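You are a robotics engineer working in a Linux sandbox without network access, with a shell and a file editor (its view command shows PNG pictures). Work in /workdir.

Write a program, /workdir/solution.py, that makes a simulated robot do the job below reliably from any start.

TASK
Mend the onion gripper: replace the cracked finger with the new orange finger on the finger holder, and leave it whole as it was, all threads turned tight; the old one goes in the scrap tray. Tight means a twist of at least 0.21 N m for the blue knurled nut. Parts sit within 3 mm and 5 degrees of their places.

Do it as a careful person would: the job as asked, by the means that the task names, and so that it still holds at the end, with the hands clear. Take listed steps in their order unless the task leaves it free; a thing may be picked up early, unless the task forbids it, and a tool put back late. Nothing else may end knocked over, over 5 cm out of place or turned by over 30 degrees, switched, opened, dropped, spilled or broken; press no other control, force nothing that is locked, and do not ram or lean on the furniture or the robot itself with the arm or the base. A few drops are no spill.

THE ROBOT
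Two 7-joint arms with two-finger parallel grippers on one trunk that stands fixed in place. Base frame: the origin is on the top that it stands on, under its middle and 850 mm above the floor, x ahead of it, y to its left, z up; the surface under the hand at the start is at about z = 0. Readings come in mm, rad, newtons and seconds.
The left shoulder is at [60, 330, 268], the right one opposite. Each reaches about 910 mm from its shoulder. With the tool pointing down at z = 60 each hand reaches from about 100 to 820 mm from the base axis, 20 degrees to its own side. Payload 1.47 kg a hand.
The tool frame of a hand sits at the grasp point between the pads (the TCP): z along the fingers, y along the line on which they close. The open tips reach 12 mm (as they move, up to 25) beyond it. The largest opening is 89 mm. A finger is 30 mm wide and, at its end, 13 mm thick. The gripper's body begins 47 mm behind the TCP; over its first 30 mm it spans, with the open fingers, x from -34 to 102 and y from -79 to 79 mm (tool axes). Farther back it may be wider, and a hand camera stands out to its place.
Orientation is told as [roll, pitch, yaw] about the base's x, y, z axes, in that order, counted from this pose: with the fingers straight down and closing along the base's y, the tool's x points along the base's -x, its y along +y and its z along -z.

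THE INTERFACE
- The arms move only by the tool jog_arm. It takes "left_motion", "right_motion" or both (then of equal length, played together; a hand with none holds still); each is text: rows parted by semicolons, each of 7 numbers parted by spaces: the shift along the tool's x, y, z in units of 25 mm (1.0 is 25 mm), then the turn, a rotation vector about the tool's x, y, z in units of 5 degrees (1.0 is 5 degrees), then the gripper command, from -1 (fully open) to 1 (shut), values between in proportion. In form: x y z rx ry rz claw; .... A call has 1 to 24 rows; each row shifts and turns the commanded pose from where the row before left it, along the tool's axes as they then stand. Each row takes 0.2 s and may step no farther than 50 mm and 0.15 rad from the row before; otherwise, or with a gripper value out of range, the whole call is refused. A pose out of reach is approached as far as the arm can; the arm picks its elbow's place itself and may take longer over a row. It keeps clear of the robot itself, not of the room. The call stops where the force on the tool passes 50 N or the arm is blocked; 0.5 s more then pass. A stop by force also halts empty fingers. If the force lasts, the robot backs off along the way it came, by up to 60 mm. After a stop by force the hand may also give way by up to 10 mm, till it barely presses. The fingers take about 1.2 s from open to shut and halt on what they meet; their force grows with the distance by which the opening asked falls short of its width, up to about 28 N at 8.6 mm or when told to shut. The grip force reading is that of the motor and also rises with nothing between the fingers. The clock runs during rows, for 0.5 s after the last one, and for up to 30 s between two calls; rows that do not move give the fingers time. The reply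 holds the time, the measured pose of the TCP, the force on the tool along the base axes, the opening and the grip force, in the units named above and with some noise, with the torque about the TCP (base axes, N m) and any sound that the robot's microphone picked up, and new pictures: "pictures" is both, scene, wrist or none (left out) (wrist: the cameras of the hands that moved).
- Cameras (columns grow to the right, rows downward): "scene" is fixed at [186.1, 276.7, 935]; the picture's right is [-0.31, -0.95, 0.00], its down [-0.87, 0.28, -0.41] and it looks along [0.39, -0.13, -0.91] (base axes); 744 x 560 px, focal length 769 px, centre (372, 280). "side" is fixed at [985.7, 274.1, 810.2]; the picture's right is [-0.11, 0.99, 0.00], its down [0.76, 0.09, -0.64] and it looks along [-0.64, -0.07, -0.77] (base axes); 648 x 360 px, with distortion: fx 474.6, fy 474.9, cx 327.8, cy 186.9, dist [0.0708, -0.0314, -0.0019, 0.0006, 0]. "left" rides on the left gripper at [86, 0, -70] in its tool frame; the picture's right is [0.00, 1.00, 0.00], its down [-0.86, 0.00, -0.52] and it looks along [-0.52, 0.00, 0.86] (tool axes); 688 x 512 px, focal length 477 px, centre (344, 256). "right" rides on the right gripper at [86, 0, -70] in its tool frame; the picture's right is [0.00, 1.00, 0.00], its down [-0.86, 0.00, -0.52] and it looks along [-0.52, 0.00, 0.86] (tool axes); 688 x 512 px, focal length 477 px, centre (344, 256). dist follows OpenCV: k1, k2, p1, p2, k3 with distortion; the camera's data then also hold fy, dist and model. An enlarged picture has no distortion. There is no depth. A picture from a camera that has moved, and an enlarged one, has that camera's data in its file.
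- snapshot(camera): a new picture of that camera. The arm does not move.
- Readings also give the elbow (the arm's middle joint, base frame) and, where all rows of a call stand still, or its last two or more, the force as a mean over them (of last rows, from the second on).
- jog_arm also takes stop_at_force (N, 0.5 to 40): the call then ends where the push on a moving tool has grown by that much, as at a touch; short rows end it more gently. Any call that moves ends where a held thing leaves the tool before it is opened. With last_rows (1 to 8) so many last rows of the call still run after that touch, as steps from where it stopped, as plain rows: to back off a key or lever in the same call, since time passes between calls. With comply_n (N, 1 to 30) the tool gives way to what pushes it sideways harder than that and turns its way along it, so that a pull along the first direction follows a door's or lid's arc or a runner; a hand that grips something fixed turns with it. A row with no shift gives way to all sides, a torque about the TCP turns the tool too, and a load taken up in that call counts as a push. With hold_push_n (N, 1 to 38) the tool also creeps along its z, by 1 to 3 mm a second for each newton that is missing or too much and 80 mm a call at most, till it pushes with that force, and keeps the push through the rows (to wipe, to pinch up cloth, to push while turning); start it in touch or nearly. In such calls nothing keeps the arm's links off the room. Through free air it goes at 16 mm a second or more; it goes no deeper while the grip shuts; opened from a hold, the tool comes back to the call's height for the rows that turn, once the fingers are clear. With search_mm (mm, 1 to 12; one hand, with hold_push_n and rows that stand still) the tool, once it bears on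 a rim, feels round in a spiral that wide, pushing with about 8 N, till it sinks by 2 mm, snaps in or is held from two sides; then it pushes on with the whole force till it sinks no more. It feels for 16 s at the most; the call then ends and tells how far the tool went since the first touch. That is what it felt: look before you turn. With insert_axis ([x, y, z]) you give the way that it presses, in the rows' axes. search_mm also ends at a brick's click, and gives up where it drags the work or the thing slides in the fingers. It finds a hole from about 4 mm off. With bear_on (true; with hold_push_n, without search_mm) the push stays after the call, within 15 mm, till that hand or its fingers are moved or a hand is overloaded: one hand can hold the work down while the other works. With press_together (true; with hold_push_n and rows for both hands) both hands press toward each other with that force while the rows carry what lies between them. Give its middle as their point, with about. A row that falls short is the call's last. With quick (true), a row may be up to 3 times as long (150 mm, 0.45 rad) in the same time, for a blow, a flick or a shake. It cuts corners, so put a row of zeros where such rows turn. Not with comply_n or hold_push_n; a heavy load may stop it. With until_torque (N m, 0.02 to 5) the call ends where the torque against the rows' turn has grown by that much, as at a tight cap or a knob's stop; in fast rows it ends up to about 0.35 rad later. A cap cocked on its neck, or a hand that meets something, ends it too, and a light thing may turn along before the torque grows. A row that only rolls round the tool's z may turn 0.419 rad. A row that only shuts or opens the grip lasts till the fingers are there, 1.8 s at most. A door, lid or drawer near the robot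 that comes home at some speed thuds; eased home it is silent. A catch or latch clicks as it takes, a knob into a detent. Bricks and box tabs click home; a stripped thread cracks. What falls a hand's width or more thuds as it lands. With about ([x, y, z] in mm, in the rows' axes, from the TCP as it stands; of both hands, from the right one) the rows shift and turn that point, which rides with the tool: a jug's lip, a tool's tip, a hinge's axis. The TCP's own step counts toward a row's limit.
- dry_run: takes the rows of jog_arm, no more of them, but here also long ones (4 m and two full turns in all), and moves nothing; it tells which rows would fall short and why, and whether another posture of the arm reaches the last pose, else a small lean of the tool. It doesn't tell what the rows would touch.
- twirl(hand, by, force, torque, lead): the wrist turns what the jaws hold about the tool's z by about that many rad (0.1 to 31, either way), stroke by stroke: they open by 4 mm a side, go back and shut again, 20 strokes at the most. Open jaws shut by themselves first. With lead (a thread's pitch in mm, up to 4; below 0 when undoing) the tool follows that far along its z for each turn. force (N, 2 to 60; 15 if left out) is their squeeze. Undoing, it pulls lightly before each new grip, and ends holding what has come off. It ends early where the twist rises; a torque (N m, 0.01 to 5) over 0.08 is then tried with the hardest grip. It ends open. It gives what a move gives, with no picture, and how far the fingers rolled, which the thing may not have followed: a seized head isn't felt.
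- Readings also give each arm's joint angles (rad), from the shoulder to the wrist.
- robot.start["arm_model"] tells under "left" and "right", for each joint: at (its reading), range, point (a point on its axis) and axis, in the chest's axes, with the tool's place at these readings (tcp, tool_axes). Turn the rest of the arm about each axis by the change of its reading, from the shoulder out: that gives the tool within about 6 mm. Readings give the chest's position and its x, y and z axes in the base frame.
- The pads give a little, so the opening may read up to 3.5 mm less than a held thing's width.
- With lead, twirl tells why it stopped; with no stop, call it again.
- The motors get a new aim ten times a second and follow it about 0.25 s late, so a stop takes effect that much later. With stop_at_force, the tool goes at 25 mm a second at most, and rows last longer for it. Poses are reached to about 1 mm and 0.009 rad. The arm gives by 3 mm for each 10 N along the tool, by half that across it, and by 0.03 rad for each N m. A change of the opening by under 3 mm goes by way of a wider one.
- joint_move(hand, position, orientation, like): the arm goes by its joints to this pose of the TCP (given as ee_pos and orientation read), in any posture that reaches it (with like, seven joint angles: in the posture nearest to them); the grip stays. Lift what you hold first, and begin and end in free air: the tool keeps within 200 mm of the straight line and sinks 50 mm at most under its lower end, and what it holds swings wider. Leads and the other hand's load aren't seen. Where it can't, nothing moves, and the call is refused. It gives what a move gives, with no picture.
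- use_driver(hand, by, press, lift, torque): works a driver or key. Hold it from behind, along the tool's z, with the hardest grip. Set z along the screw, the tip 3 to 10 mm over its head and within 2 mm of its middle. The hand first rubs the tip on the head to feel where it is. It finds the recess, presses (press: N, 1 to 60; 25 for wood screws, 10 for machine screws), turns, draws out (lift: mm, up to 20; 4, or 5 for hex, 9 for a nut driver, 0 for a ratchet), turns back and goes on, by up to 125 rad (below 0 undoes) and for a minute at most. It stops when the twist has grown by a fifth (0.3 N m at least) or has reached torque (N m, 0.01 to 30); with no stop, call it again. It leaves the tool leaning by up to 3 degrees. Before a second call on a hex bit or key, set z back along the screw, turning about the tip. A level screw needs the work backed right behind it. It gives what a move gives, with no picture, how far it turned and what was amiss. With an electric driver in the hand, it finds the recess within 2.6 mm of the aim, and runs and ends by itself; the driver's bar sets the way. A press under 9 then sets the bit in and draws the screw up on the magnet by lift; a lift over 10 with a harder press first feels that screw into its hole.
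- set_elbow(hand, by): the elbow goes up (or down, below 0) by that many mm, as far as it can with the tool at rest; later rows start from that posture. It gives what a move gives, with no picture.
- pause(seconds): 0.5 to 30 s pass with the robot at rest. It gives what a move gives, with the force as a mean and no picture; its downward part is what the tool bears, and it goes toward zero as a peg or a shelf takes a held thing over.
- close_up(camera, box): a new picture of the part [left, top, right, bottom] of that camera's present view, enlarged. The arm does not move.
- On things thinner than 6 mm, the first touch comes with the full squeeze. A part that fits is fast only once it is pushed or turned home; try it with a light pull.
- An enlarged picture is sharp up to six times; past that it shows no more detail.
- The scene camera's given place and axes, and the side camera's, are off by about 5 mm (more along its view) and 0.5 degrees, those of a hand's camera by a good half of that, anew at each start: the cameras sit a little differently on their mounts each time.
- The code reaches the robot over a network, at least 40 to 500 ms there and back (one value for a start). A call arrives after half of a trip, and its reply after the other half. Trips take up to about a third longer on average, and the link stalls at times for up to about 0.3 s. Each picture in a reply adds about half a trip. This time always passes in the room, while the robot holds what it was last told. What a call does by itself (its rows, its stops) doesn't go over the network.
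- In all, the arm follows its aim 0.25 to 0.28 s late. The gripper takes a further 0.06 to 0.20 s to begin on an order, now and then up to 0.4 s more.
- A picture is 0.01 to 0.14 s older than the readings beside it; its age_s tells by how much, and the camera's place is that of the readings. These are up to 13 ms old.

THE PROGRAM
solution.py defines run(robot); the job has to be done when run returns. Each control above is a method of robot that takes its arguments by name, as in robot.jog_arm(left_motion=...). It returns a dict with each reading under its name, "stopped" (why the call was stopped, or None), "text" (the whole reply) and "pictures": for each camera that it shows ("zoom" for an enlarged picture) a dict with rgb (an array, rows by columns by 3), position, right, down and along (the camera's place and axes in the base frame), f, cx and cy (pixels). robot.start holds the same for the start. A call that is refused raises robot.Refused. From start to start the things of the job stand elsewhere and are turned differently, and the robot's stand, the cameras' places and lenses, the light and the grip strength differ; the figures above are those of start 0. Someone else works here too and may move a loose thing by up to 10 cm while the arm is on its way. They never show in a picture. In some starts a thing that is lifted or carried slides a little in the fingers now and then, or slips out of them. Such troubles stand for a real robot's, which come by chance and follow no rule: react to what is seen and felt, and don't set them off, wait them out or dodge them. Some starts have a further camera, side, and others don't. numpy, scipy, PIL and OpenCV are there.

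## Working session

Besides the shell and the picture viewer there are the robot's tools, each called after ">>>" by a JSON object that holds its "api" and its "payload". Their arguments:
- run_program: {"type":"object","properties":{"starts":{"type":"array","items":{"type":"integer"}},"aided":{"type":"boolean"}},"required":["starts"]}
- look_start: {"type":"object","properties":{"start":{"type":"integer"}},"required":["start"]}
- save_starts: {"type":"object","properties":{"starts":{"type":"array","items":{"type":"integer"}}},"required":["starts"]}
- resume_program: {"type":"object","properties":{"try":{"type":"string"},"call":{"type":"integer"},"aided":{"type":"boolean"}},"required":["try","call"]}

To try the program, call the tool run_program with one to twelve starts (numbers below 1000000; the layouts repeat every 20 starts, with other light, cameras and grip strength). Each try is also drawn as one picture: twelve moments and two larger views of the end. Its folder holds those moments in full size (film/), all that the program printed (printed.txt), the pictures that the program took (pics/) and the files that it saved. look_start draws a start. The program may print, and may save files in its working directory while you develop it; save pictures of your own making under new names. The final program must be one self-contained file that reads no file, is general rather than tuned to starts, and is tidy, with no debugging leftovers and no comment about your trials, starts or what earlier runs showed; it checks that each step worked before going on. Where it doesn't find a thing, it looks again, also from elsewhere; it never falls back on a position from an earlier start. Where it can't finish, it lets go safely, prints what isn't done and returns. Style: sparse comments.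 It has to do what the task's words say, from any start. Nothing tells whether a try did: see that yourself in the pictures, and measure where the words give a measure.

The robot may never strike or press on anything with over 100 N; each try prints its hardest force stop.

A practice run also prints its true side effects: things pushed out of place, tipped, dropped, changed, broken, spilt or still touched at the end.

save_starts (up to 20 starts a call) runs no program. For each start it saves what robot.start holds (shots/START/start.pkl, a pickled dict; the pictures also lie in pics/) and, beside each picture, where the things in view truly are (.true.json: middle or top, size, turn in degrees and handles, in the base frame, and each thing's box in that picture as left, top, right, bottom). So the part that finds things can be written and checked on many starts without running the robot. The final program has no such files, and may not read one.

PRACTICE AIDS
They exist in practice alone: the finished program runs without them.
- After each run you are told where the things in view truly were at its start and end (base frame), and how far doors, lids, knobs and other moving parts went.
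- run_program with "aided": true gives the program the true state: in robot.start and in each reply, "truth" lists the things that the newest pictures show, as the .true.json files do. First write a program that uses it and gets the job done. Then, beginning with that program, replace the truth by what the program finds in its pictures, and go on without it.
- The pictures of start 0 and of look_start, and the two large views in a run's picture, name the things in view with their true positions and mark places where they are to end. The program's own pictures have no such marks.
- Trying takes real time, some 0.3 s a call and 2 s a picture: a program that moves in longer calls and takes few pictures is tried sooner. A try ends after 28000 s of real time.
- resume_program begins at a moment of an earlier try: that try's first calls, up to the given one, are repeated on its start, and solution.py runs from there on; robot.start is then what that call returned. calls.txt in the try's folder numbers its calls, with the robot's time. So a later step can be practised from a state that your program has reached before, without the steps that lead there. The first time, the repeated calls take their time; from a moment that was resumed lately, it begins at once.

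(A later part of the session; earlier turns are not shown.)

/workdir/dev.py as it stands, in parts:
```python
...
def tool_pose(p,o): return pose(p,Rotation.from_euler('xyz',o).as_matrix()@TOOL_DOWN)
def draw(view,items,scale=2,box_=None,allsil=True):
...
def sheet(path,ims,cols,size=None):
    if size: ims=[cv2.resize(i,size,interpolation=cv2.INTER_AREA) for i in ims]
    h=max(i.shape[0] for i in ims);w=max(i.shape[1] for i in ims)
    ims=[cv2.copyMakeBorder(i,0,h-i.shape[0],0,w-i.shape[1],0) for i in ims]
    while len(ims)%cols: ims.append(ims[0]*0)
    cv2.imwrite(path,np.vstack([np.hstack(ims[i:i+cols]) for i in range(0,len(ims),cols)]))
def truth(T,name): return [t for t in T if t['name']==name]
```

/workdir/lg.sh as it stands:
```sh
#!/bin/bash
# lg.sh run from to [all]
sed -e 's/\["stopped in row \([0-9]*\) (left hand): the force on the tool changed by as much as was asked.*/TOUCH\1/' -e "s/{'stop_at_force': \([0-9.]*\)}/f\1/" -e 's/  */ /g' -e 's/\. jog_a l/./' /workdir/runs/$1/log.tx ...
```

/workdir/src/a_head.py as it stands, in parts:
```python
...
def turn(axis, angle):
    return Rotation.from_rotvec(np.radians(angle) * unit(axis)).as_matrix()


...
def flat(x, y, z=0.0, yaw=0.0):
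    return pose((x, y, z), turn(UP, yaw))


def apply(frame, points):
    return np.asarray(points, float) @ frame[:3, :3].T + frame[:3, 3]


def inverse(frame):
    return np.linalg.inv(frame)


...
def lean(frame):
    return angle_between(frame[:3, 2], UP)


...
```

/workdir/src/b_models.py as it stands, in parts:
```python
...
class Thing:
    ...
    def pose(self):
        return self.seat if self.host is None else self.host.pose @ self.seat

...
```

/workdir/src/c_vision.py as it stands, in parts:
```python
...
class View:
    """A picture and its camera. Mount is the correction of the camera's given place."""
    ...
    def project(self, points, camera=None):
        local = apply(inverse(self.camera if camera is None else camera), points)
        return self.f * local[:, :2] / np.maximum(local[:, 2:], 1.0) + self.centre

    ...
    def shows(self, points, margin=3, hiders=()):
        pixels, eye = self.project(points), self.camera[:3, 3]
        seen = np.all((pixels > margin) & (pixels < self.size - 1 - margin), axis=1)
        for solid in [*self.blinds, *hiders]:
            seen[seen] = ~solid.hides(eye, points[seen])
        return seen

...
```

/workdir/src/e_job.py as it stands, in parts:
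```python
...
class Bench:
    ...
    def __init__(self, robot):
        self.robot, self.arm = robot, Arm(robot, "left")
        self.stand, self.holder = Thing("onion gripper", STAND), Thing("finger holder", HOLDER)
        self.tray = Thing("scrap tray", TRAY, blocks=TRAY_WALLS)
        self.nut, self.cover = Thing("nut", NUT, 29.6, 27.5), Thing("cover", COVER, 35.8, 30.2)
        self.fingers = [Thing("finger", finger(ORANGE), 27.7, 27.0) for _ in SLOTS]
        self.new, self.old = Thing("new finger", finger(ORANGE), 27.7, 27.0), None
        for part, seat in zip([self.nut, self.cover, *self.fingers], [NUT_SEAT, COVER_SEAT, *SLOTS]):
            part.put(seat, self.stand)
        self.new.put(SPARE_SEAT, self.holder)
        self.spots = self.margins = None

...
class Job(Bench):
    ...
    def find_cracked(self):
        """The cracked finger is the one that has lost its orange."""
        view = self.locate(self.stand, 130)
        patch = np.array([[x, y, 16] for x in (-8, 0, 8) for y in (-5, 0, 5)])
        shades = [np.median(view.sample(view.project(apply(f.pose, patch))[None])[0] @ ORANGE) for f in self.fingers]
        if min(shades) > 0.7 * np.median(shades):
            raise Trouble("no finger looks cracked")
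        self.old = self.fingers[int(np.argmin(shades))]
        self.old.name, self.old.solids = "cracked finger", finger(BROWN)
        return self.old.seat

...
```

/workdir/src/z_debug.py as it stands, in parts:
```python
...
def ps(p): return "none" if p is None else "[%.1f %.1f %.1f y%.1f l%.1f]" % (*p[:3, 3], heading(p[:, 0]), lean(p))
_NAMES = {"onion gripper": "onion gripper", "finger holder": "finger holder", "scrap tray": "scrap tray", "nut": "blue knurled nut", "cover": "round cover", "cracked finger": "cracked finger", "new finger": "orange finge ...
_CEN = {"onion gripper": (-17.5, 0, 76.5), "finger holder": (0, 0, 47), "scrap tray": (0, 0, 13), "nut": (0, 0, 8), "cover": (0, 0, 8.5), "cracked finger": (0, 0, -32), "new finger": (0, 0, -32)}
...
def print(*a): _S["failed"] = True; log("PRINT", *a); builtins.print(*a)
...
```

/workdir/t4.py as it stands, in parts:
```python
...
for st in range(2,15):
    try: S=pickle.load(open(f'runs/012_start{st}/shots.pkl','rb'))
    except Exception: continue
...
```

```bash
cd /workdir && grep -il -E "thud|sound|heard|click" runs/01[23]*/log.txt; grep -h -i -o -E "[^']*(thud|heard|sound|click)[^']*" runs/01[23]*/log.txt | sort | uniq -c; cat > t5.py <<'E'
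exec(open('dev.py').read())
NAMES = {"nut": "blue knurled nut", "cover": "round cover", "cracked finger": "cracked finger", "new finger": "orange finger"}
import os
for d in sorted(glob.glob('runs/01[123]_start*')):
    S=pickle.load(open(d+'/shots.pkl','rb')); out=[];last=None
    for s in S:
        if not s['held']: continue
        name=s['held'][0][0]; T=tool_pose(s['pos'],s['ori'])
        c=[t for t in s['truth'] if t['name']==NAMES[name] and 'centre' in t]
        if not c: continue
        t=min(c,key=lambda t:np.linalg.norm(np.array(t['centre'])-T[:3,3]))
        p=apply(inverse(T),t['centre']); 
        if lean(T)<170: continue
        if name!=last: out.append('|'+name[:3])
        last=name
        out.append('%.0f,%.0f/%d'%(p[0],p[2],t.get('tilt',0)))
    print(d[5:].replace('start',''),' '.join(out))
E
python3 t5.py
```

```text
011_0 
011_1 
012_10 |nut 1,19/0 1,19/1 |cov 1,21/0 0,22/0 |cra -2,60/0 |new 0,60/0 -1,60/0 -1,60/2 |cov 1,21/0 1,21/0 0,22/0 |nut 1,20/0 0,20/0 -0,20/0
012_11 |nut 1,19/0 0,18/1 |cov -1,22/0 -1,22/0 |cra -0,60/0 |new 0,60/0 -1,60/0 1,60/1 |cov -0,22/0 0,21/0 -0,22/0 |nut -0,21/0 0,21/0 0,20/1
012_13 |nut -0,19/0 0,19/0 |cov -1,22/0 -0,23/0 |cra -0,59/0 |new 0,59/0 0,59/0 -0,59/2 0,59/1 |cov 0,23/0 0,23/0 1,22/0 |nut 1,20/0 0,20/0 -0,20/0
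012_14 |nut 0,20/0 0,16/0 |cov 1,22/0 1,22/0 |cra -0,58/1 |new -0,59/0 1,59/0 0,59/0 1,59/0 |cov -0,22/0 0,21/0 0,22/0 |nut 0,19/0 0,20/0 0,20/0
012_2 |nut 1,20/0 1,21/1 |cov 0,23/0 0,21/0 |cra -0,58/0 |new -1,59/0 -0,59/0 -1,59/1 |cov -0,22/0 -1,21/0 -1,22/0 |nut -1,19/0 -0,20/0 -0,20/1
012_3 
012_4 |nut -1,19/0 -0,18/0 |cov -1,22/0 -1,22/1 |cra 0,60/0 |new -0,59/0 -1,59/0 -1,58/5 |cov 2,22/0 2,22/0 2,22/0 |nut 1,20/0 0,20/1 0,20/1
012_5 |nut -2,20/0 -1,19/0 |cov -1,21/0 -1,22/1 |cra -1,61/0 |new -1,59/0 -0,59/1 -1,59/0 -1,59/1 |cov 0,21/0 1,21/0 0,22/1 |nut -1,20/0 -0,20/0 -1,20/0
012_6 |nut 1,19/1 0,20/0 |cov -0,22/0 -1,21/0 |cra -1,59/0 |new 0,59/0 0,59/0 0,60/1 0,59/0 |cov 0,23/0 1,22/0 -0,23/0 |nut 0,19/0 0,20/1 0,19/0
012_7 |nut -1,20/0 -0,20/0 |cov 1,22/0 1,22/0 |cra -1,59/0 |new 0,59/0 -0,59/0 -0,59/0 -0,59/0 0,59/0 |cov 0,23/0 1,22/0 1,22/0 |nut 1,20/0 1,19/1 1,20/0
012_8 |nut 1,20/0 1,20/0 |cov 0,21/0 1,22/0 |cra -1,59/0 |new 1,58/0 -0,58/0 0,59/1 |cov 0,22/0 1,22/0 1,22/0 |nut 1,20/0 -0,20/0 1,20/0
012_9 
013_12 |nut -0,19/0 -0,20/1 |cov 0,22/0 -0,22/0 |cra -0,59/0 |new 0,58/0 1,58/0 0,59/1 |cov 2,23/0 1,22/0 2,22/0 |nut 1,21/0 1,20/0 1,20/2
013_15 |nut -1,19/1 -1,20/0 |cov 0,21/0 1,22/0 |cra 1,59/0 |new -1,59/0 -1,59/0 -0,59/1 |cov -1,23/0 -0,23/0 -1,22/0 |nut 1,20/0 0,19/0 1,19/2
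013_16 |nut 1,20/0 -0,20/1 |cov -0,21/0 -1,21/0 |cra -1,60/0 |new -0,63/0 1,63/0 0,63/1 |cov 2,22/0 2,22/0 1,23/0 |nut 2,20/1 1,18/1 1,19/0
013_17 |nut -0,20/0 -1,20/0 |cov -0,22/0 -1,21/0 |cra -1,59/0 |new 0,59/0 0,59/0 -0,59/3 |cov 2,22/0 1,22/0 1,22/0 |nut 1,20/0 1,19/0 1,20/1
013_18 |nut -0,19/0 -1,19/1 |cov 2,22/0 1,21/1 |cra -1,59/0 0,59/0 0,59/0 0,59/0
013_19 |nut -0,19/0 -1,19/0 |cov -0,22/0 -1,22/0 |cra 0,59/0 |new 1,59/0 2,60/0 2,60/1 1,60/0 2,59/0 2,60/0 2,60/0 1,60/1 2,59/1 2,59/1 |cov 1,22/0 1,22/0 1,22/0 |nut 0,19/0 -0,19/1 0,20/0
013_23 |nut -1,19/0 -1,20/0 |cov 0,21/0 -1,22/0 |cra -1,58/0 |new -1,58/0 -1,59/0 -1,58/1 |cov 1,22/0 -1,22/0 0,23/0 |nut 0,19/0 -0,20/0 -0,19/1
013_29 |nut 1,19/0 0,19/1 |cov -0,22/0 0,22/0 |cra -0,60/0 |new -0,59/0 -0,59/0 -1,60/1 |cov 0,21/0 1,21/0 0,21/0 |nut -0,20/1 0,20/0 -1,20/1
013_3 |nut 1,18/0 1,18/0 |cov 1,22/0 1,21/0 |cra 1,60/0 |new 1,58/0 1,58/0 1,58/2 |cov 1,21/0 0,21/0 1,22/0 |nut 0,21/0 1,21/0 1,20/0
013_43 |nut 0,19/0 0,15/0 |cov -0,22/0 0,22/1 |cra 0,58/0 |new 1,59/0 -0,59/0 0,59/2 |cov 1,21/0 1,22/0 1,21/0 |nut 1,20/0 1,20/1 0,19/0
013_63 |nut -1,19/0 -1,19/0 |cov 0,23/0 -1,22/0 |cra -1,59/0 |new 1,58/0 1,58/0 1,58/4 |cov 1,22/0 1,22/0 1,21/0 |nut 1,20/0 1,20/0 0,20/1
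013_9 |nut 0,20/0 0,21/0 |cov -0,22/0 -0,22/0 |cra -0,58/0 |new 1,57/0 1,59/0 1,60/2 1,58/0 |cov 2,21/0 2,21/0 1,21/0 |nut 1,19/0 1,20/0 1,20/1
```

```bash
cd /workdir && ls runs/00[2-9]_start3 runs/010_start3 | head -80 | tr '\n' ' '; echo; grep -n -i -E "left the|slip|no longer" runs/0*/log.txt runs/0*/printed.txt | cut -c1-330 | head -20
```

```text
runs/002_start3: calls.txt film film.png pics printed.txt shots.pkl solution.py  runs/003_start3: calls.txt film film.png pics printed.txt solution.py  runs/004_start3: calls.txt film film.png pics printed.txt shots.pkl solution.py  runs/005_start3: calls.txt film film.png pics printed.txt shots.pkl solution.py  runs/006_start3: calls.txt film film.png pics printed.txt shots.pkl solution.py  runs/008_start3: calls.txt film film.png log.txt pics printed.txt solution.py  runs/009_start3: calls.txt film film.png log.txt pics printed.txt shots.pkl solution.py  runs/010_start3: calls.txt film film.png log.txt pics printed.txt shots.pkl solution.py 
runs/006_start3/printed.txt:68:over 141.5 [467.1, 286.1, 202.1] [   0.3    0.2 -135.7] F [1.2, 0.1, 0.6] T [0.01, 0.02, -0.01] w 0.2 23.0 j7 0.815 ['stopped in row 9 (left hand): the held thing left the tool; the commanded pose is now the measured one']
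```

```bash
cd /workdir && ./lg.sh 013_start43 86 100 200; ./lg.sh 012_start14 100 125 200 | grep -A8 set_aside | head -12
```

```text
 154.3 #86 . [549.3, 376.5, 175.6] [-0.1 -0.1 28. ] F [-1.0, -0.4, 0.7] Tz 0.0 w 42.4 j7 -2.651 
 154.3 #87 refit share 0.77 True onion gripper [548.8 376.4 0.0 y94.5 l0.0] err [-0.8 -0.1 -0.5] true yaw -175.0 tilt 0
 155.8 #88 . f4.0 [550.1, 376.3, 175.4] [ 0. -0.1 28.3] F [0.3, 0.7, -0.6] Tz -0.01 w 42.4 j7 -2.642 
 156.7 #89 . f4.0 [549.0, 377.8, 175.6] [ 0. -0.1 28.3] F [-1.0, 0.2, 0.7] Tz 0.01 w 42.4 j7 -2.648 
 158.2 #90 . [549.7, 376.7, 175.7] [-0.1 -0.2 28.2] F [1.4, -2.1, 0.9] Tz -0.03 w 29.3 j7 -2.646 
 161.7 #91 . [549.3, 376.9, 176.5] [ 0. -0.2 -25.2] F [0.7, -0.3, -1.0] Tz 0.01 w 29.3 j7 2.637 
 163.4 #92 . f4 [549.3, 376.6, 183.4] [ 0. -0.2 -25.5] F [0.2, 0.0, -0.7] Tz -0.01 w 29.3 j7 2.632 
 165.1 #93 . f12.0 [549.4, 377.0, 204.0] [ 0. -0.2 -25.5] F [0.0, -0.5, 1.0] Tz 0.03 w 29.3 j7 2.625 
 165.1 #93 > set_aside
 165.1 #94 check_hold share 0.87 held [0.9 -0.2 -28.4 y119.6 l0.4] nut [550.2 376.4 175.6 y94.1 l0.3] err [ 1.2 -0.7 -1.4] true yaw 82.0 tilt 0
 171.3 #96 . [598.7, 252.1, 204.1] [ -0.3 -0.2 156.5] F [-0.1, 1.1, -0.3] Tz 0.02 w 28.7 j7 -0.091 
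 173.2 #97 . [612.1, 221.4, 202.8] [ -0.2 -0.3 109.8] F [-0.2, 0.0, -0.8] Tz 0.01 w 28.7 j7 -0.794 
 173.2 #98 check_hold share 0.75 held [1.0 0.4 -24.1 y119.6 l1.0] nut [611.4 222.4 178.7 y-130.6 l1.3] err [-0.5 1.2 -1.3] true yaw -145.0 tilt 0
 179.2 #99 . f4.0 [612.5, 220.7, 85.7] [ -0.3 0.7 109.8] F [0.5, -0.3, 0.5] Tz 0.02 w 28.7 j7 -0.705 
 181.8 #100 . f4.0 [612.6, 221.1, 36.1] [ -0.1 1.1 109.7] F [-0.6, -0.7, 0.5] Tz 0.03 w 28.7 j7 -0.672 
 221.2 #121 > set_aside
 221.2 #122 check_hold share 0.84 held [1.1 -0.6 -28.4 y112.6 l0.4] nut [225.3 524.7 176.2 y106.0 l0.4] err [ 1.3 -0.3 -0.8] true yaw 98.0 tilt 0
 224.5 #124 . [369.6, 524.8, 204.0] [ -0.1 0.3 -89.7] F [-0.1, 0.0, 0.1] Tz 0.0 w 28.8 j7 0.967 
 224.5 #125 check_hold share 0.87 held [1.5 0.4 -25.8 y112.6 l1.0] nut [369.9 523.4 178.2 y23.0 l0.7] err [-0.1 -1.5 -1.8] true yaw 15.0 tilt 0
```

```bash
cd /workdir && ./lg.sh 013_start19 160 215 150 | sed 's/Tz.*j7 [-0-9.]*//; s/onion gripper/og/'; python3 - <<'E'
import pickle
for s in range(20):
    d=pickle.load(open(f'/workdir/shots/{s}/start.pkl','rb'))
    print(s,{c:(('D' if 'dist' in p else '')+str(p['rgb'].shape[1])+'/'+str(round(p['f']))) for c,p in d['pictures'].items()}, d['left_ee_pos'], d['right_ee_pos'])
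E
```

```text
 300.6 #160 . [446.9, 220.0, 121.6] [ 0.1 0. -166. ] F [-0.2, -0.2, -0.2]  
 305.0 #161 . f12.0 [447.7, 220.4, 206.5] [ 0.1 0. -166. ] F [0.5, 0.4, 0.1]  
 305.0 #161 > fit_in
 305.0 #162 check_hold share 0.99 held [-0.4 0.1 -28.3 y-90.3 l0.5] new finger [448.1 220.3 178.2 y103.7 l0.5] err [-0.6 -0.6 -0.8] true yaw 104.0 til
 305.0 #163 > locate og
 309.7 #164 . [415.9, 374.3, 296.6] [ -0.3 -0.1 -83.8] F [-0.1, -0.6, -0.7]  
 309.7 #165 refit share 0.99 True og [417.3 374.7 0.0 y101.2 l0.0] err [-0.4 -0.4 -0.5] true yaw -169.0 tilt 0
 309.7 #165 check_hold share 0.83 held [-0.7 -0.6 -28.3 y-90.1 l0.7] new finger [415.1 374.8 268.3 y-173.9 l0.5] err [-1. -0.9 -0.7] true yaw -174.0 t
 311.9 #166 . [411.4, 406.3, 284.6] [ -0.4 -0.9 -78.9] F [-0.7, 0.4, -0.5]  
 314.9 #167 . f4.0 [411.4, 407.3, 235.0] [ -0.4 -0.8 -79. ] F [-0.2, 0.1, 0.5]  
 314.9 #168 check_hold share 0.99 held [-0.9 -0.6 -28.4 y-89.9 l0.4] new finger [410.5 407.7 206.6 y-168.9 l0.5] err [-0.6 -0.6 -0.4] true yaw -169.0 
 314.9 #168 refit share 0.99 True og [417.1 374.8 0.0 y101.1 l0.0] err [-0.5 -0.3 -0.5] true yaw -169.0 tilt 0
 317.0 #169 . f4.0 [411.5, 405.8, 230.1] [ -0.3 -0.4 -78.9] F [0.2, 0.4, 0.4]  
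 318.3 #170 . f4.0 [412.0, 408.3, 223.8] [ -0.3 -0.4 -78.9] F [0.8, -0.1, 0.2]  
 319.3 #171 . f4.0 [412.3, 407.1, 220.0] [ -0.2 -0.3 -78.9] F [0.3, -0.3, 0.2]  
 321.3 #172 . f3 [411.2, 406.9, 215.6] [ -0.3 -0.3 -78.9] F [-0.9, 0.0, 0.2]  TOUCH6
 322.7 #173 . f12.0 [411.4, 406.4, 230.8] [ -0.2 -0.4 -78.9] F [-0.8, -0.3, -0.6]  
 322.7 #174 check_hold share 0.98 held [-0.8 -0.8 -28.5 y-90.0 l0.5] new finger [410.4 406.8 202.3 y-168.9 l0.2] err [-0.7 -0.1 -0.7] true yaw -169.0 
 322.7 #174 refit share 0.97 True og [417.2 375.0 0.0 y101.2 l0.0] err [-0.4 -0.1 -0.5] true yaw -169.0 tilt 0
 324.6 #175 . f4.0 [411.7, 406.6, 226.8] [ -0.2 -0.3 -78.9] F [0.5, -0.1, -0.4]  
 325.8 #176 . f4.0 [411.6, 407.7, 222.4] [ -0.3 -0.3 -78.9] F [0.8, 0.5, -0.7]  
 326.8 #177 . f4.0 [412.5, 407.7, 218.4] [ -0.3 -0.3 -78.9] F [0.1, 0.3, 1.0]  
 328.5 #178 . f3 [412.9, 407.3, 215.7] [ -0.2 -0.4 -78.9] F [-0.6, 0.6, 0.0]  TOUCH4
 330.0 #179 . f12.0 [412.8, 405.9, 231.4] [ -0.2 -0.4 -78.9] F [0.1, 0.4, -0.3]  
 330.0 #180 check_hold share 0.98 held [-1.0 -0.8 -28.3 y-90.0 l0.5] new finger [411.8 406.5 203.1 y-168.9 l0.2] err [-0.3 -0.4 -0.9] true yaw -169.0 
 330.0 #180 refit share 0.98 True og [417.2 374.9 0.0 y101.2 l0.0] err [-0.4 -0.3 -0.5] true yaw -169.0 tilt 0
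 331.9 #181 . f4.0 [412.4, 405.3, 226.8] [ -0.2 -0.3 -78.9] F [0.6, 1.0, -0.3]  
 333.1 #182 . f4.0 [410.7, 407.7, 221.8] [ -0.3 -0.4 -78.9] F [-0.5, 0.7, -1.0]  
 334.2 #183 . f4.0 [411.8, 407.6, 219.6] [ -0.3 -0.3 -78.9] F [-0.4, 1.0, 0.1]  
 336.0 #184 . f3 [411.3, 408.2, 215.4] [ -0.2 -0.4 -78.9] F [0.3, 0.4, 0.1]  TOUCH5
 337.4 #185 . f12.0 [410.4, 407.6, 231.2] [ -0.2 -0.4 -78.9] F [0.2, -0.9, 0.2]  
 337.4 #186 check_hold share 0.99 held [-0.9 -0.6 -28.5 y-90.0 l0.5] new finger [409.6 408.1 202.7 y-168.9 l0.2] err [-0.5 -0.8 -0.3] true yaw -169.0 
 337.4 #187 > locate og
 340.2 #188 . [417.0, 373.7, 294.9] [ 0.1 0.2 -84. ] F [0.5, 0.5, 0.7]  
 340.2 #189 refit share 0.99 True og [417.3 374.5 0.0 y101.2 l0.0] err [-0.3 -0.7 -0.5] true yaw -169.0 tilt 0
 340.2 #189 check_hold share 0.87 held [-0.7 -0.6 -28.5 y-89.8 l1.4] new finger [416.4 374.4 266.4 y-173.8 l1.7] err [-0.6 -0.6 -0.6] true yaw -174.0 
 342.3 #190 . [411.3, 406.7, 284.5] [ -0.1 -1.4 -79.1] F [0.1, 0.3, -0.2]  
 345.4 #191 . f4.0 [411.1, 407.0, 232.9] [ -0.1 -1.3 -79.2] F [0.1, 0.1, -0.6]  
 345.4 #192 check_hold share 0.99 held [-0.6 -0.9 -28.1 y-89.9 l0.5] new finger [410.2 406.7 204.8 y-169.1 l0.8] err [-0.7 -0.7 -0.2] true yaw -169.0 
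 345.4 #192 refit share 0.99 True og [417.2 374.6 0.0 y101.2 l0.0] err [-0.4 -0.6 -0.5] true yaw -169.0 tilt 0
 347.3 #193 . f4.0 [412.6, 406.8, 227.3] [ 0. -0.6 -79.1] F [-0.4, 0.5, 0.7]  
 348.5 #194 . f4.0 [412.1, 407.9, 222.2] [ 0. -0.5 -79.1] F [-0.4, -0.7, -0.1]  
 349.5 #195 . f4.0 [412.6, 407.7, 218.7] [ 0. -0.5 -79.1] F [-0.3, 0.8, -0.2]  
 351.5 #196 . f3 [411.7, 407.7, 215.3] [ 0. -0.6 -79.1] F [-0.4, -0.6, -0.6]  TOUCH6
 352.9 #197 . f12.0 [411.0, 407.7, 230.3] [ 0. -0.6 -79.1] F [0.0, 0.2, 0.3]  
 352.9 #198 check_hold share 0.98 held [-0.8 -0.6 -28.4 y-90.0 l0.5] new finger [410.3 408.1 201.9 y-169.1 l0.2] err [-0.6 -0.9 -1.1] true yaw -169.0 
 352.9 #198 refit share 0.97 True og [417.2 374.9 0.0 y101.1 l0.0] err [-0.4 -0.3 -0.5] true yaw -169.0 tilt 0
 354.6 #199 . f4.0 [411.5, 406.6, 226.5] [ 0. -0.5 -79.1] F [-0.2, -0.9, 0.1]  
 355.8 #200 . f4.0 [410.4, 407.0, 222.0] [ 0. -0.5 -79.1] F [-0.3, -0.2, 0.3]  
 356.8 #201 . f4.0 [411.9, 407.2, 219.6] [ 0. -0.6 -79.1] F [0.0, 0.5, 0.2]  
 358.7 #202 . f3 [411.9, 408.6, 215.8] [ 0. -0.5 -79.1] F [-0.7, -0.5, 0.1]  TOUCH5
 360.1 #203 . f12.0 [412.0, 408.5, 230.5] [ 0. -0.6 -79.1] F [-0.9, 0.2, -0.5]  
 360.1 #204 check_hold share 0.99 held [-0.9 -0.6 -28.6 y-90.0 l0.5] new finger [411.3 409.0 201.9 y-169.1 l0.2] err [-0.6 -1. -1.1] true yaw -169.0 t
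 360.1 #204 refit share 0.97 True og [417.3 374.9 0.0 y101.2 l0.0] err [-0.3 -0.2 -0.5] true yaw -169.0 tilt 0
 362.1 #205 . f4.0 [411.2, 406.6, 225.9] [ 0. -0.6 -79.1] F [-0.3, 0.6, -0.6]  
 363.1 #206 . f4.0 [409.3, 407.3, 222.6] [ 0. -0.6 -79.1] F [-0.6, -0.1, -0.1]  
 364.2 #207 . f4.0 [410.3, 408.6, 219.5] [ 0. -0.6 -79.1] F [0.5, 0.7, 0.5]  
 366.4 #208 . f3 [410.9, 407.1, 209.3] [ 0. -0.5 -79.1] F [-0.1, -0.6, 0.2]  
 372.1 #209 . f6 [410.9, 406.8, 140.6] [ -0.1 -0.6 -79. ] F [2.7, 1.4, 0.6]  
 373.3 #210 . f6 [410.8, 407.0, 135.8] [ -0.1 -0.5 -79. ] F [3.1, 1.1, 0.8]  
 374.7 #211 . [410.1, 406.8, 135.0] [ -0.1 -0.5 -79. ] F [-0.3, 1.0, 0.5]  
 374.7 #211 > pick cover
 375.9 #212 . [410.2, 406.8, 135.1] [ -0.1 -0.5 -79. ] F [0.0, -0.5, 0.9]  
 375.9 #213 > locate cover
 379.7 #214 . [565.0, 224.4, 200.9] [ -0.2 -0.1 -152. ] F [0.1, 0.8, -0.6]  
 379.7 #215 refit share 1.00 True cover [566.1 225.6 0.0 y27.8 l0.0] err [-0.9 -0.4 -0.5] true yaw 119.0 tilt 0
0 {'scene': '744/769', 'right': '688/477', 'left': '688/477', 'side': 'D648/475'} [315.7, 430.9, 386.3] [462.9, 3.9, 361.3]
1 {'scene': '744/769', 'right': '688/477', 'left': '688/477', 'side': 'D648/490'} [333.3, 491.2, 387.8] [461.8, 26.5, 333.3]
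2 {'scene': '744/769', 'right': '688/477', 'left': '688/477', 'side': 'D648/366'} [344.7, 531.0, 369.4] [318.6, 34.4, 408.5]
3 {'scene': '744/754', 'right': '688/477', 'left': '688/477', 'side': 'D648/490'} [413.3, 423.5, 392.8] [390.6, 29.2, 368.0]
4 {'scene': '744/746', 'right': '688/477', 'left': '688/477', 'side': 'D648/436'} [304.3, 471.9, 390.4] [388.7, 48.4, 317.5]
5 {'scene': '744/769', 'right': '688/477', 'left': '688/477', 'side': 'D648/430'} [410.4, 488.9, 397.0] [390.8, 24.6, 416.6]
6 {'scene': '744/769', 'right': '688/477', 'left': '688/477', 'side': 'D648/404'} [379.8, 497.7, 330.9] [388.6, 47.7, 323.0]
7 {'scene': '744/769', 'right': '688/477', 'left': '688/477', 'side': 'D648/435'} [336.7, 510.1, 359.4] [318.1, 36.9, 419.3]
8 {'scene': '744/762', 'right': '688/477', 'left': '688/477', 'side': 'D648/490'} [339.4, 365.0, 395.6] [315.1, 58.2, 414.3]
9 {'scene': '744/686', 'right': '688/477', 'left': '688/477', 'side': 'D648/490'} [314.6, 410.2, 378.6] [391.3, 16.3, 418.4]
10 {'scene': '744/769', 'right': '688/477', 'left': '688/477', 'side': 'D648/483'} [385.9, 526.7, 335.5] [318.7, 33.7, 414.7]
11 {'scene': '744/769', 'right': '688/477', 'left': '688/477', 'side': 'D648/490'} [377.6, 517.7, 349.9] [385.1, 70.5, 351.5]
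12 {'scene': '744/735', 'right': '688/477', 'left': '688/477', 'side': 'D648/490'} [343.2, 406.1, 403.2] [390.6, 29.2, 355.9]
13 {'scene': '744/753', 'right': '688/477', 'left': '688/477', 'side': 'D648/490'} [400.0, 354.1, 317.2] [460.9, -39.5, 350.1]
14 {'scene': '744/769', 'right': '688/477', 'left': '688/477', 'side': 'D648/490'} [68.2, 730.3, 321.0] [315.7, 55.0, 378.6]
15 {'scene': '744/769', 'right': '688/477', 'left': '688/477', 'side': 'D648/490'} [332.2, 482.8, 388.5] [389.0, 45.4, 331.9]
16 {'scene': '744/769', 'right': '688/477', 'left': '688/477', 'side': 'D648/490'} [420.3, 511.9, 317.4] [391.4, 7.9, 376.0]
17 {'scene': '744/667', 'right': '688/477', 'left': '688/477', 'side': 'D648/421'} [405.4, 353.9, 405.0] [391.2, 14.2, 393.5]
18 {'scene': '744/698', 'right': '688/477', 'left': '688/477', 'side': 'D648/490'} [446.1, 471.1, 323.4] [384.2, 76.2, 368.2]
19 {'scene': '744/769', 'right': '688/477', 'left': '688/477', 'side': 'D648/472'} [392.9, 488.0, 405.4] [384.1, 75.6, 338.7]
```

```bash
cd /workdir && cat >> dev.py <<'E'
def mkview(s,mount=None):
    p=dict(s['pic']); p['rgb']=cv2.imdecode(p['rgb'],1)
    return View(p,s['mount'] if mount is None else mount,tool_pose(s['pos'],s['ori']),s['width'])
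def shots(run): return pickle.load(open(f'/workdir/runs/{run}/shots.pkl','rb'))
class R: start=pickle.load(open('/workdir/shots/0/start.pkl','rb'))
E
cat > t6.py <<'E'
exec(open('dev.py').read())
ims=[]
for run,ns in (('013_start16',(268,)),('012_start5',(113,116,259)),('013_start43',(94,98))):
    for s in shots(run):
        if s['n'] in ns:
            v=mkview(s); 
            t=truth(s['truth'],'blue knurled nut')[0]
            fr=v.tool@s['held'][0][1] if s['held'] else flat(*t['centre'][:2],t['centre'][2]-8)
            c=v.project(apply(fr,[[0,0,10]]))[0].astype(int)
            ims.append(draw(v,[(NUT,fr)],3,(c[0]-80,c[1]-80,c[0]+80,c[1]+80)))
sheet('tmp/a.png',ims,3)
E
python3 t6.py
```

```text
(no output)
```

View /workdir/tmp/a.png

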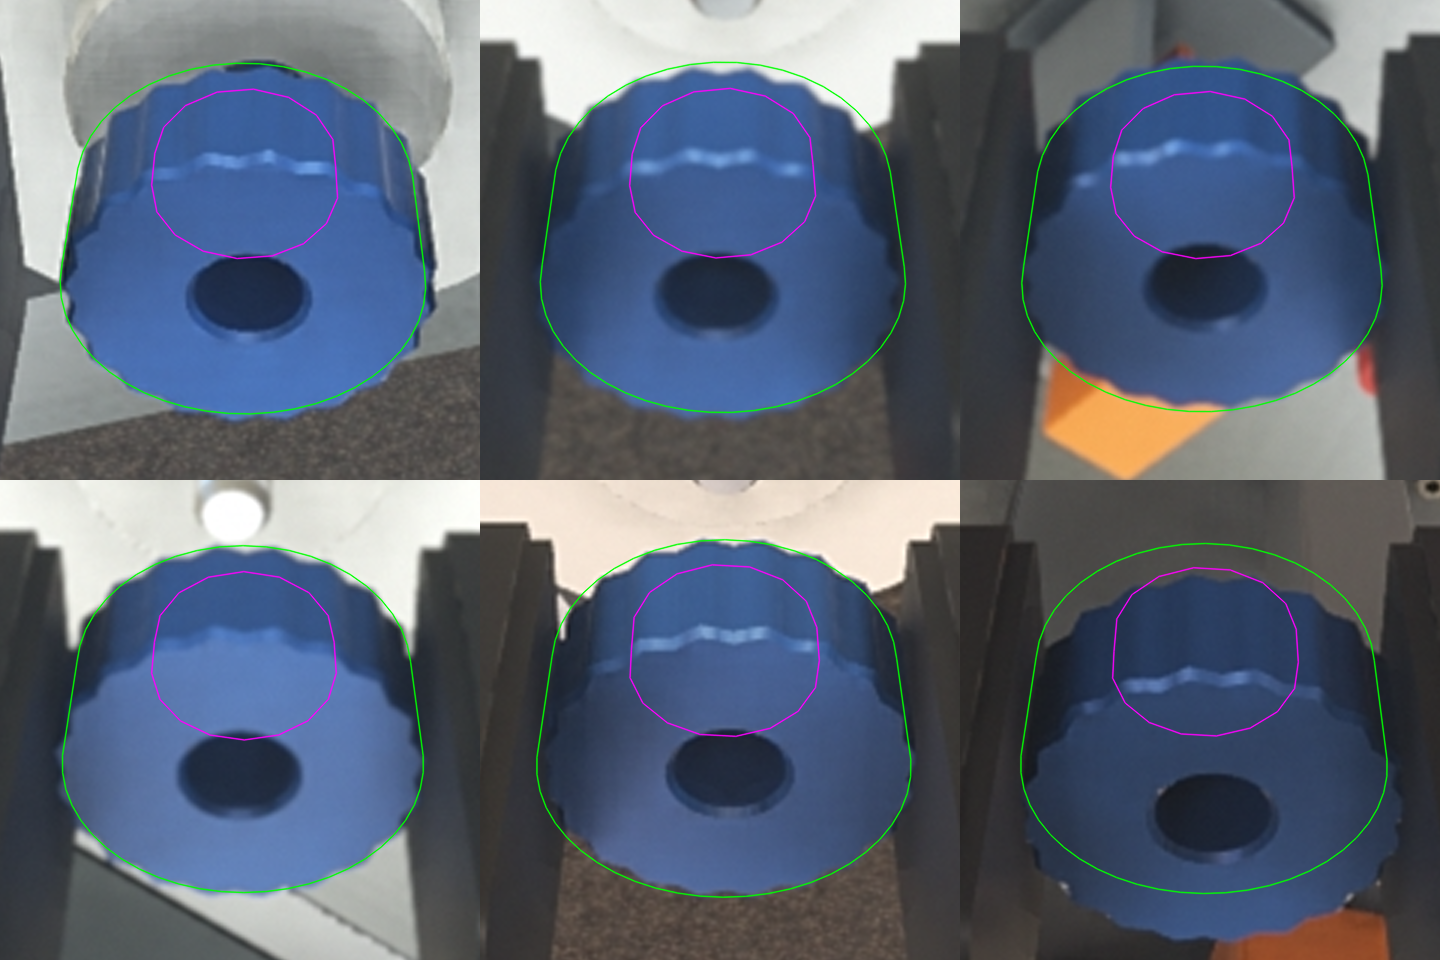

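```bash
cd /workdir && cat > t7.py <<'E'
exec(open('dev.py').read())
s=pickle.load(open('shots/18/start.pkl','rb')); m=s['arm_model']['left']
def fk(q):
    T=np.eye(4); pts=[]
    for a,p,ax,qq in zip(m['at'],m['point'],m['axis'],q):
        pts.append(apply(T,p)+[0,0,268])
        Rm=turn(ax,np.degrees(qq-a)); T=T@pose(np.array(p)-Rm@p,Rm)
    return np.array(pts),apply(T,m['tcp'])+[0,0,268]
P,t=fk([-1.117, 1.543, 1.354, 1.897, -0.51, 0.845, -1.45]); print(P,t)
E_,W=P[3],P[4]
for nm,p in (('stud',(446,364,153)),('head',(480,368,124)),('head',(413,360,124)),('palm',(490,420,108))):
    k=np.clip((np.array(p)-E_)@(W-E_)/np.sum((W-E_)**2),0,1); print(nm,k,np.linalg.norm(E_+k*(W-E_)-p),np.linalg.norm(W-p))
E
python3 t7.py; ls runs/014_start18/pics
```

```text
[[ 60.   330.   268.  ]
 [ 60.   330.   268.  ]
 [188.41 593.3  276.17]
 [234.61 571.04 264.83]
 [526.23 390.71 188.76]
 [526.23 390.71 188.76]
 [594.83 294.79 153.29]] [585.64 162.88  82.91]
stud 0.8714340568653289 79.93575597635704 91.80692712411404
head 0.9638541152557762 81.76397477355954 82.743581587421
head 0.8171487953197686 117.61484118529853 134.00455838111532
palm 0.9213379577340246 89.04600060557773 93.23310204922862
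202_scene.json
202_scene.png
203_side.json
203_side.png
204_right.json
204_right.png
```

```bash
cd /workdir && cat > t8.py <<'E'
exec(open('dev.py').read())
ims=[]
for run in ('013_start3','013_start9','013_start12','013_start15','013_start16','013_start17','012_start14','012_start7'):
    S=shots(run); best=None
    for s in S:
        c=truth(s['truth'],'cracked finger')
        if c and 'centre' in c[0] and c[0]['centre'][2]<15:
            v=mkview(s); p=v.project(np.array([c[0]['centre']],float))[0]
            if v.shows(np.array([c[0]['centre']],float),70)[0]:
                best=(v,p.astype(int)); break
    if best:
        v,p=best; im=np.pad(v.rgb,((120,120),(120,120),(0,0)))[p[1]:p[1]+240,p[0]:p[0]+240]
        ims.append(cv2.resize(im.astype(np.uint8)[...,::-1],None,fx=1.5,fy=1.5)); print(run,v.rgb[p[1]-1:p[1]+2,p[0]-1:p[0]+2].mean((0,1)))
    for s in S:
        if s['held'] and s['held'][0][0]=='cracked finger':
            v=mkview(s); ims.append(v.rgb[100:460,164:524].astype(np.uint8)[...,::-1]); break
sheet('tmp/a.png',ims,4)
E
python3 t8.py
```

```text
013_start3 [155.   117.56  87.67]
013_start9 [128.22  97.22  73.11]
013_start12 [158.11 123.89  98.33]
013_start15 [145.67  83.89  52.22]
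013_start16 [139.67 110.44  87.78]
013_start17 [111.67 115.56 116.44]
012_start14 [171.78 136.   112.11]
012_start7 [145.78 113.44  88.89]
```

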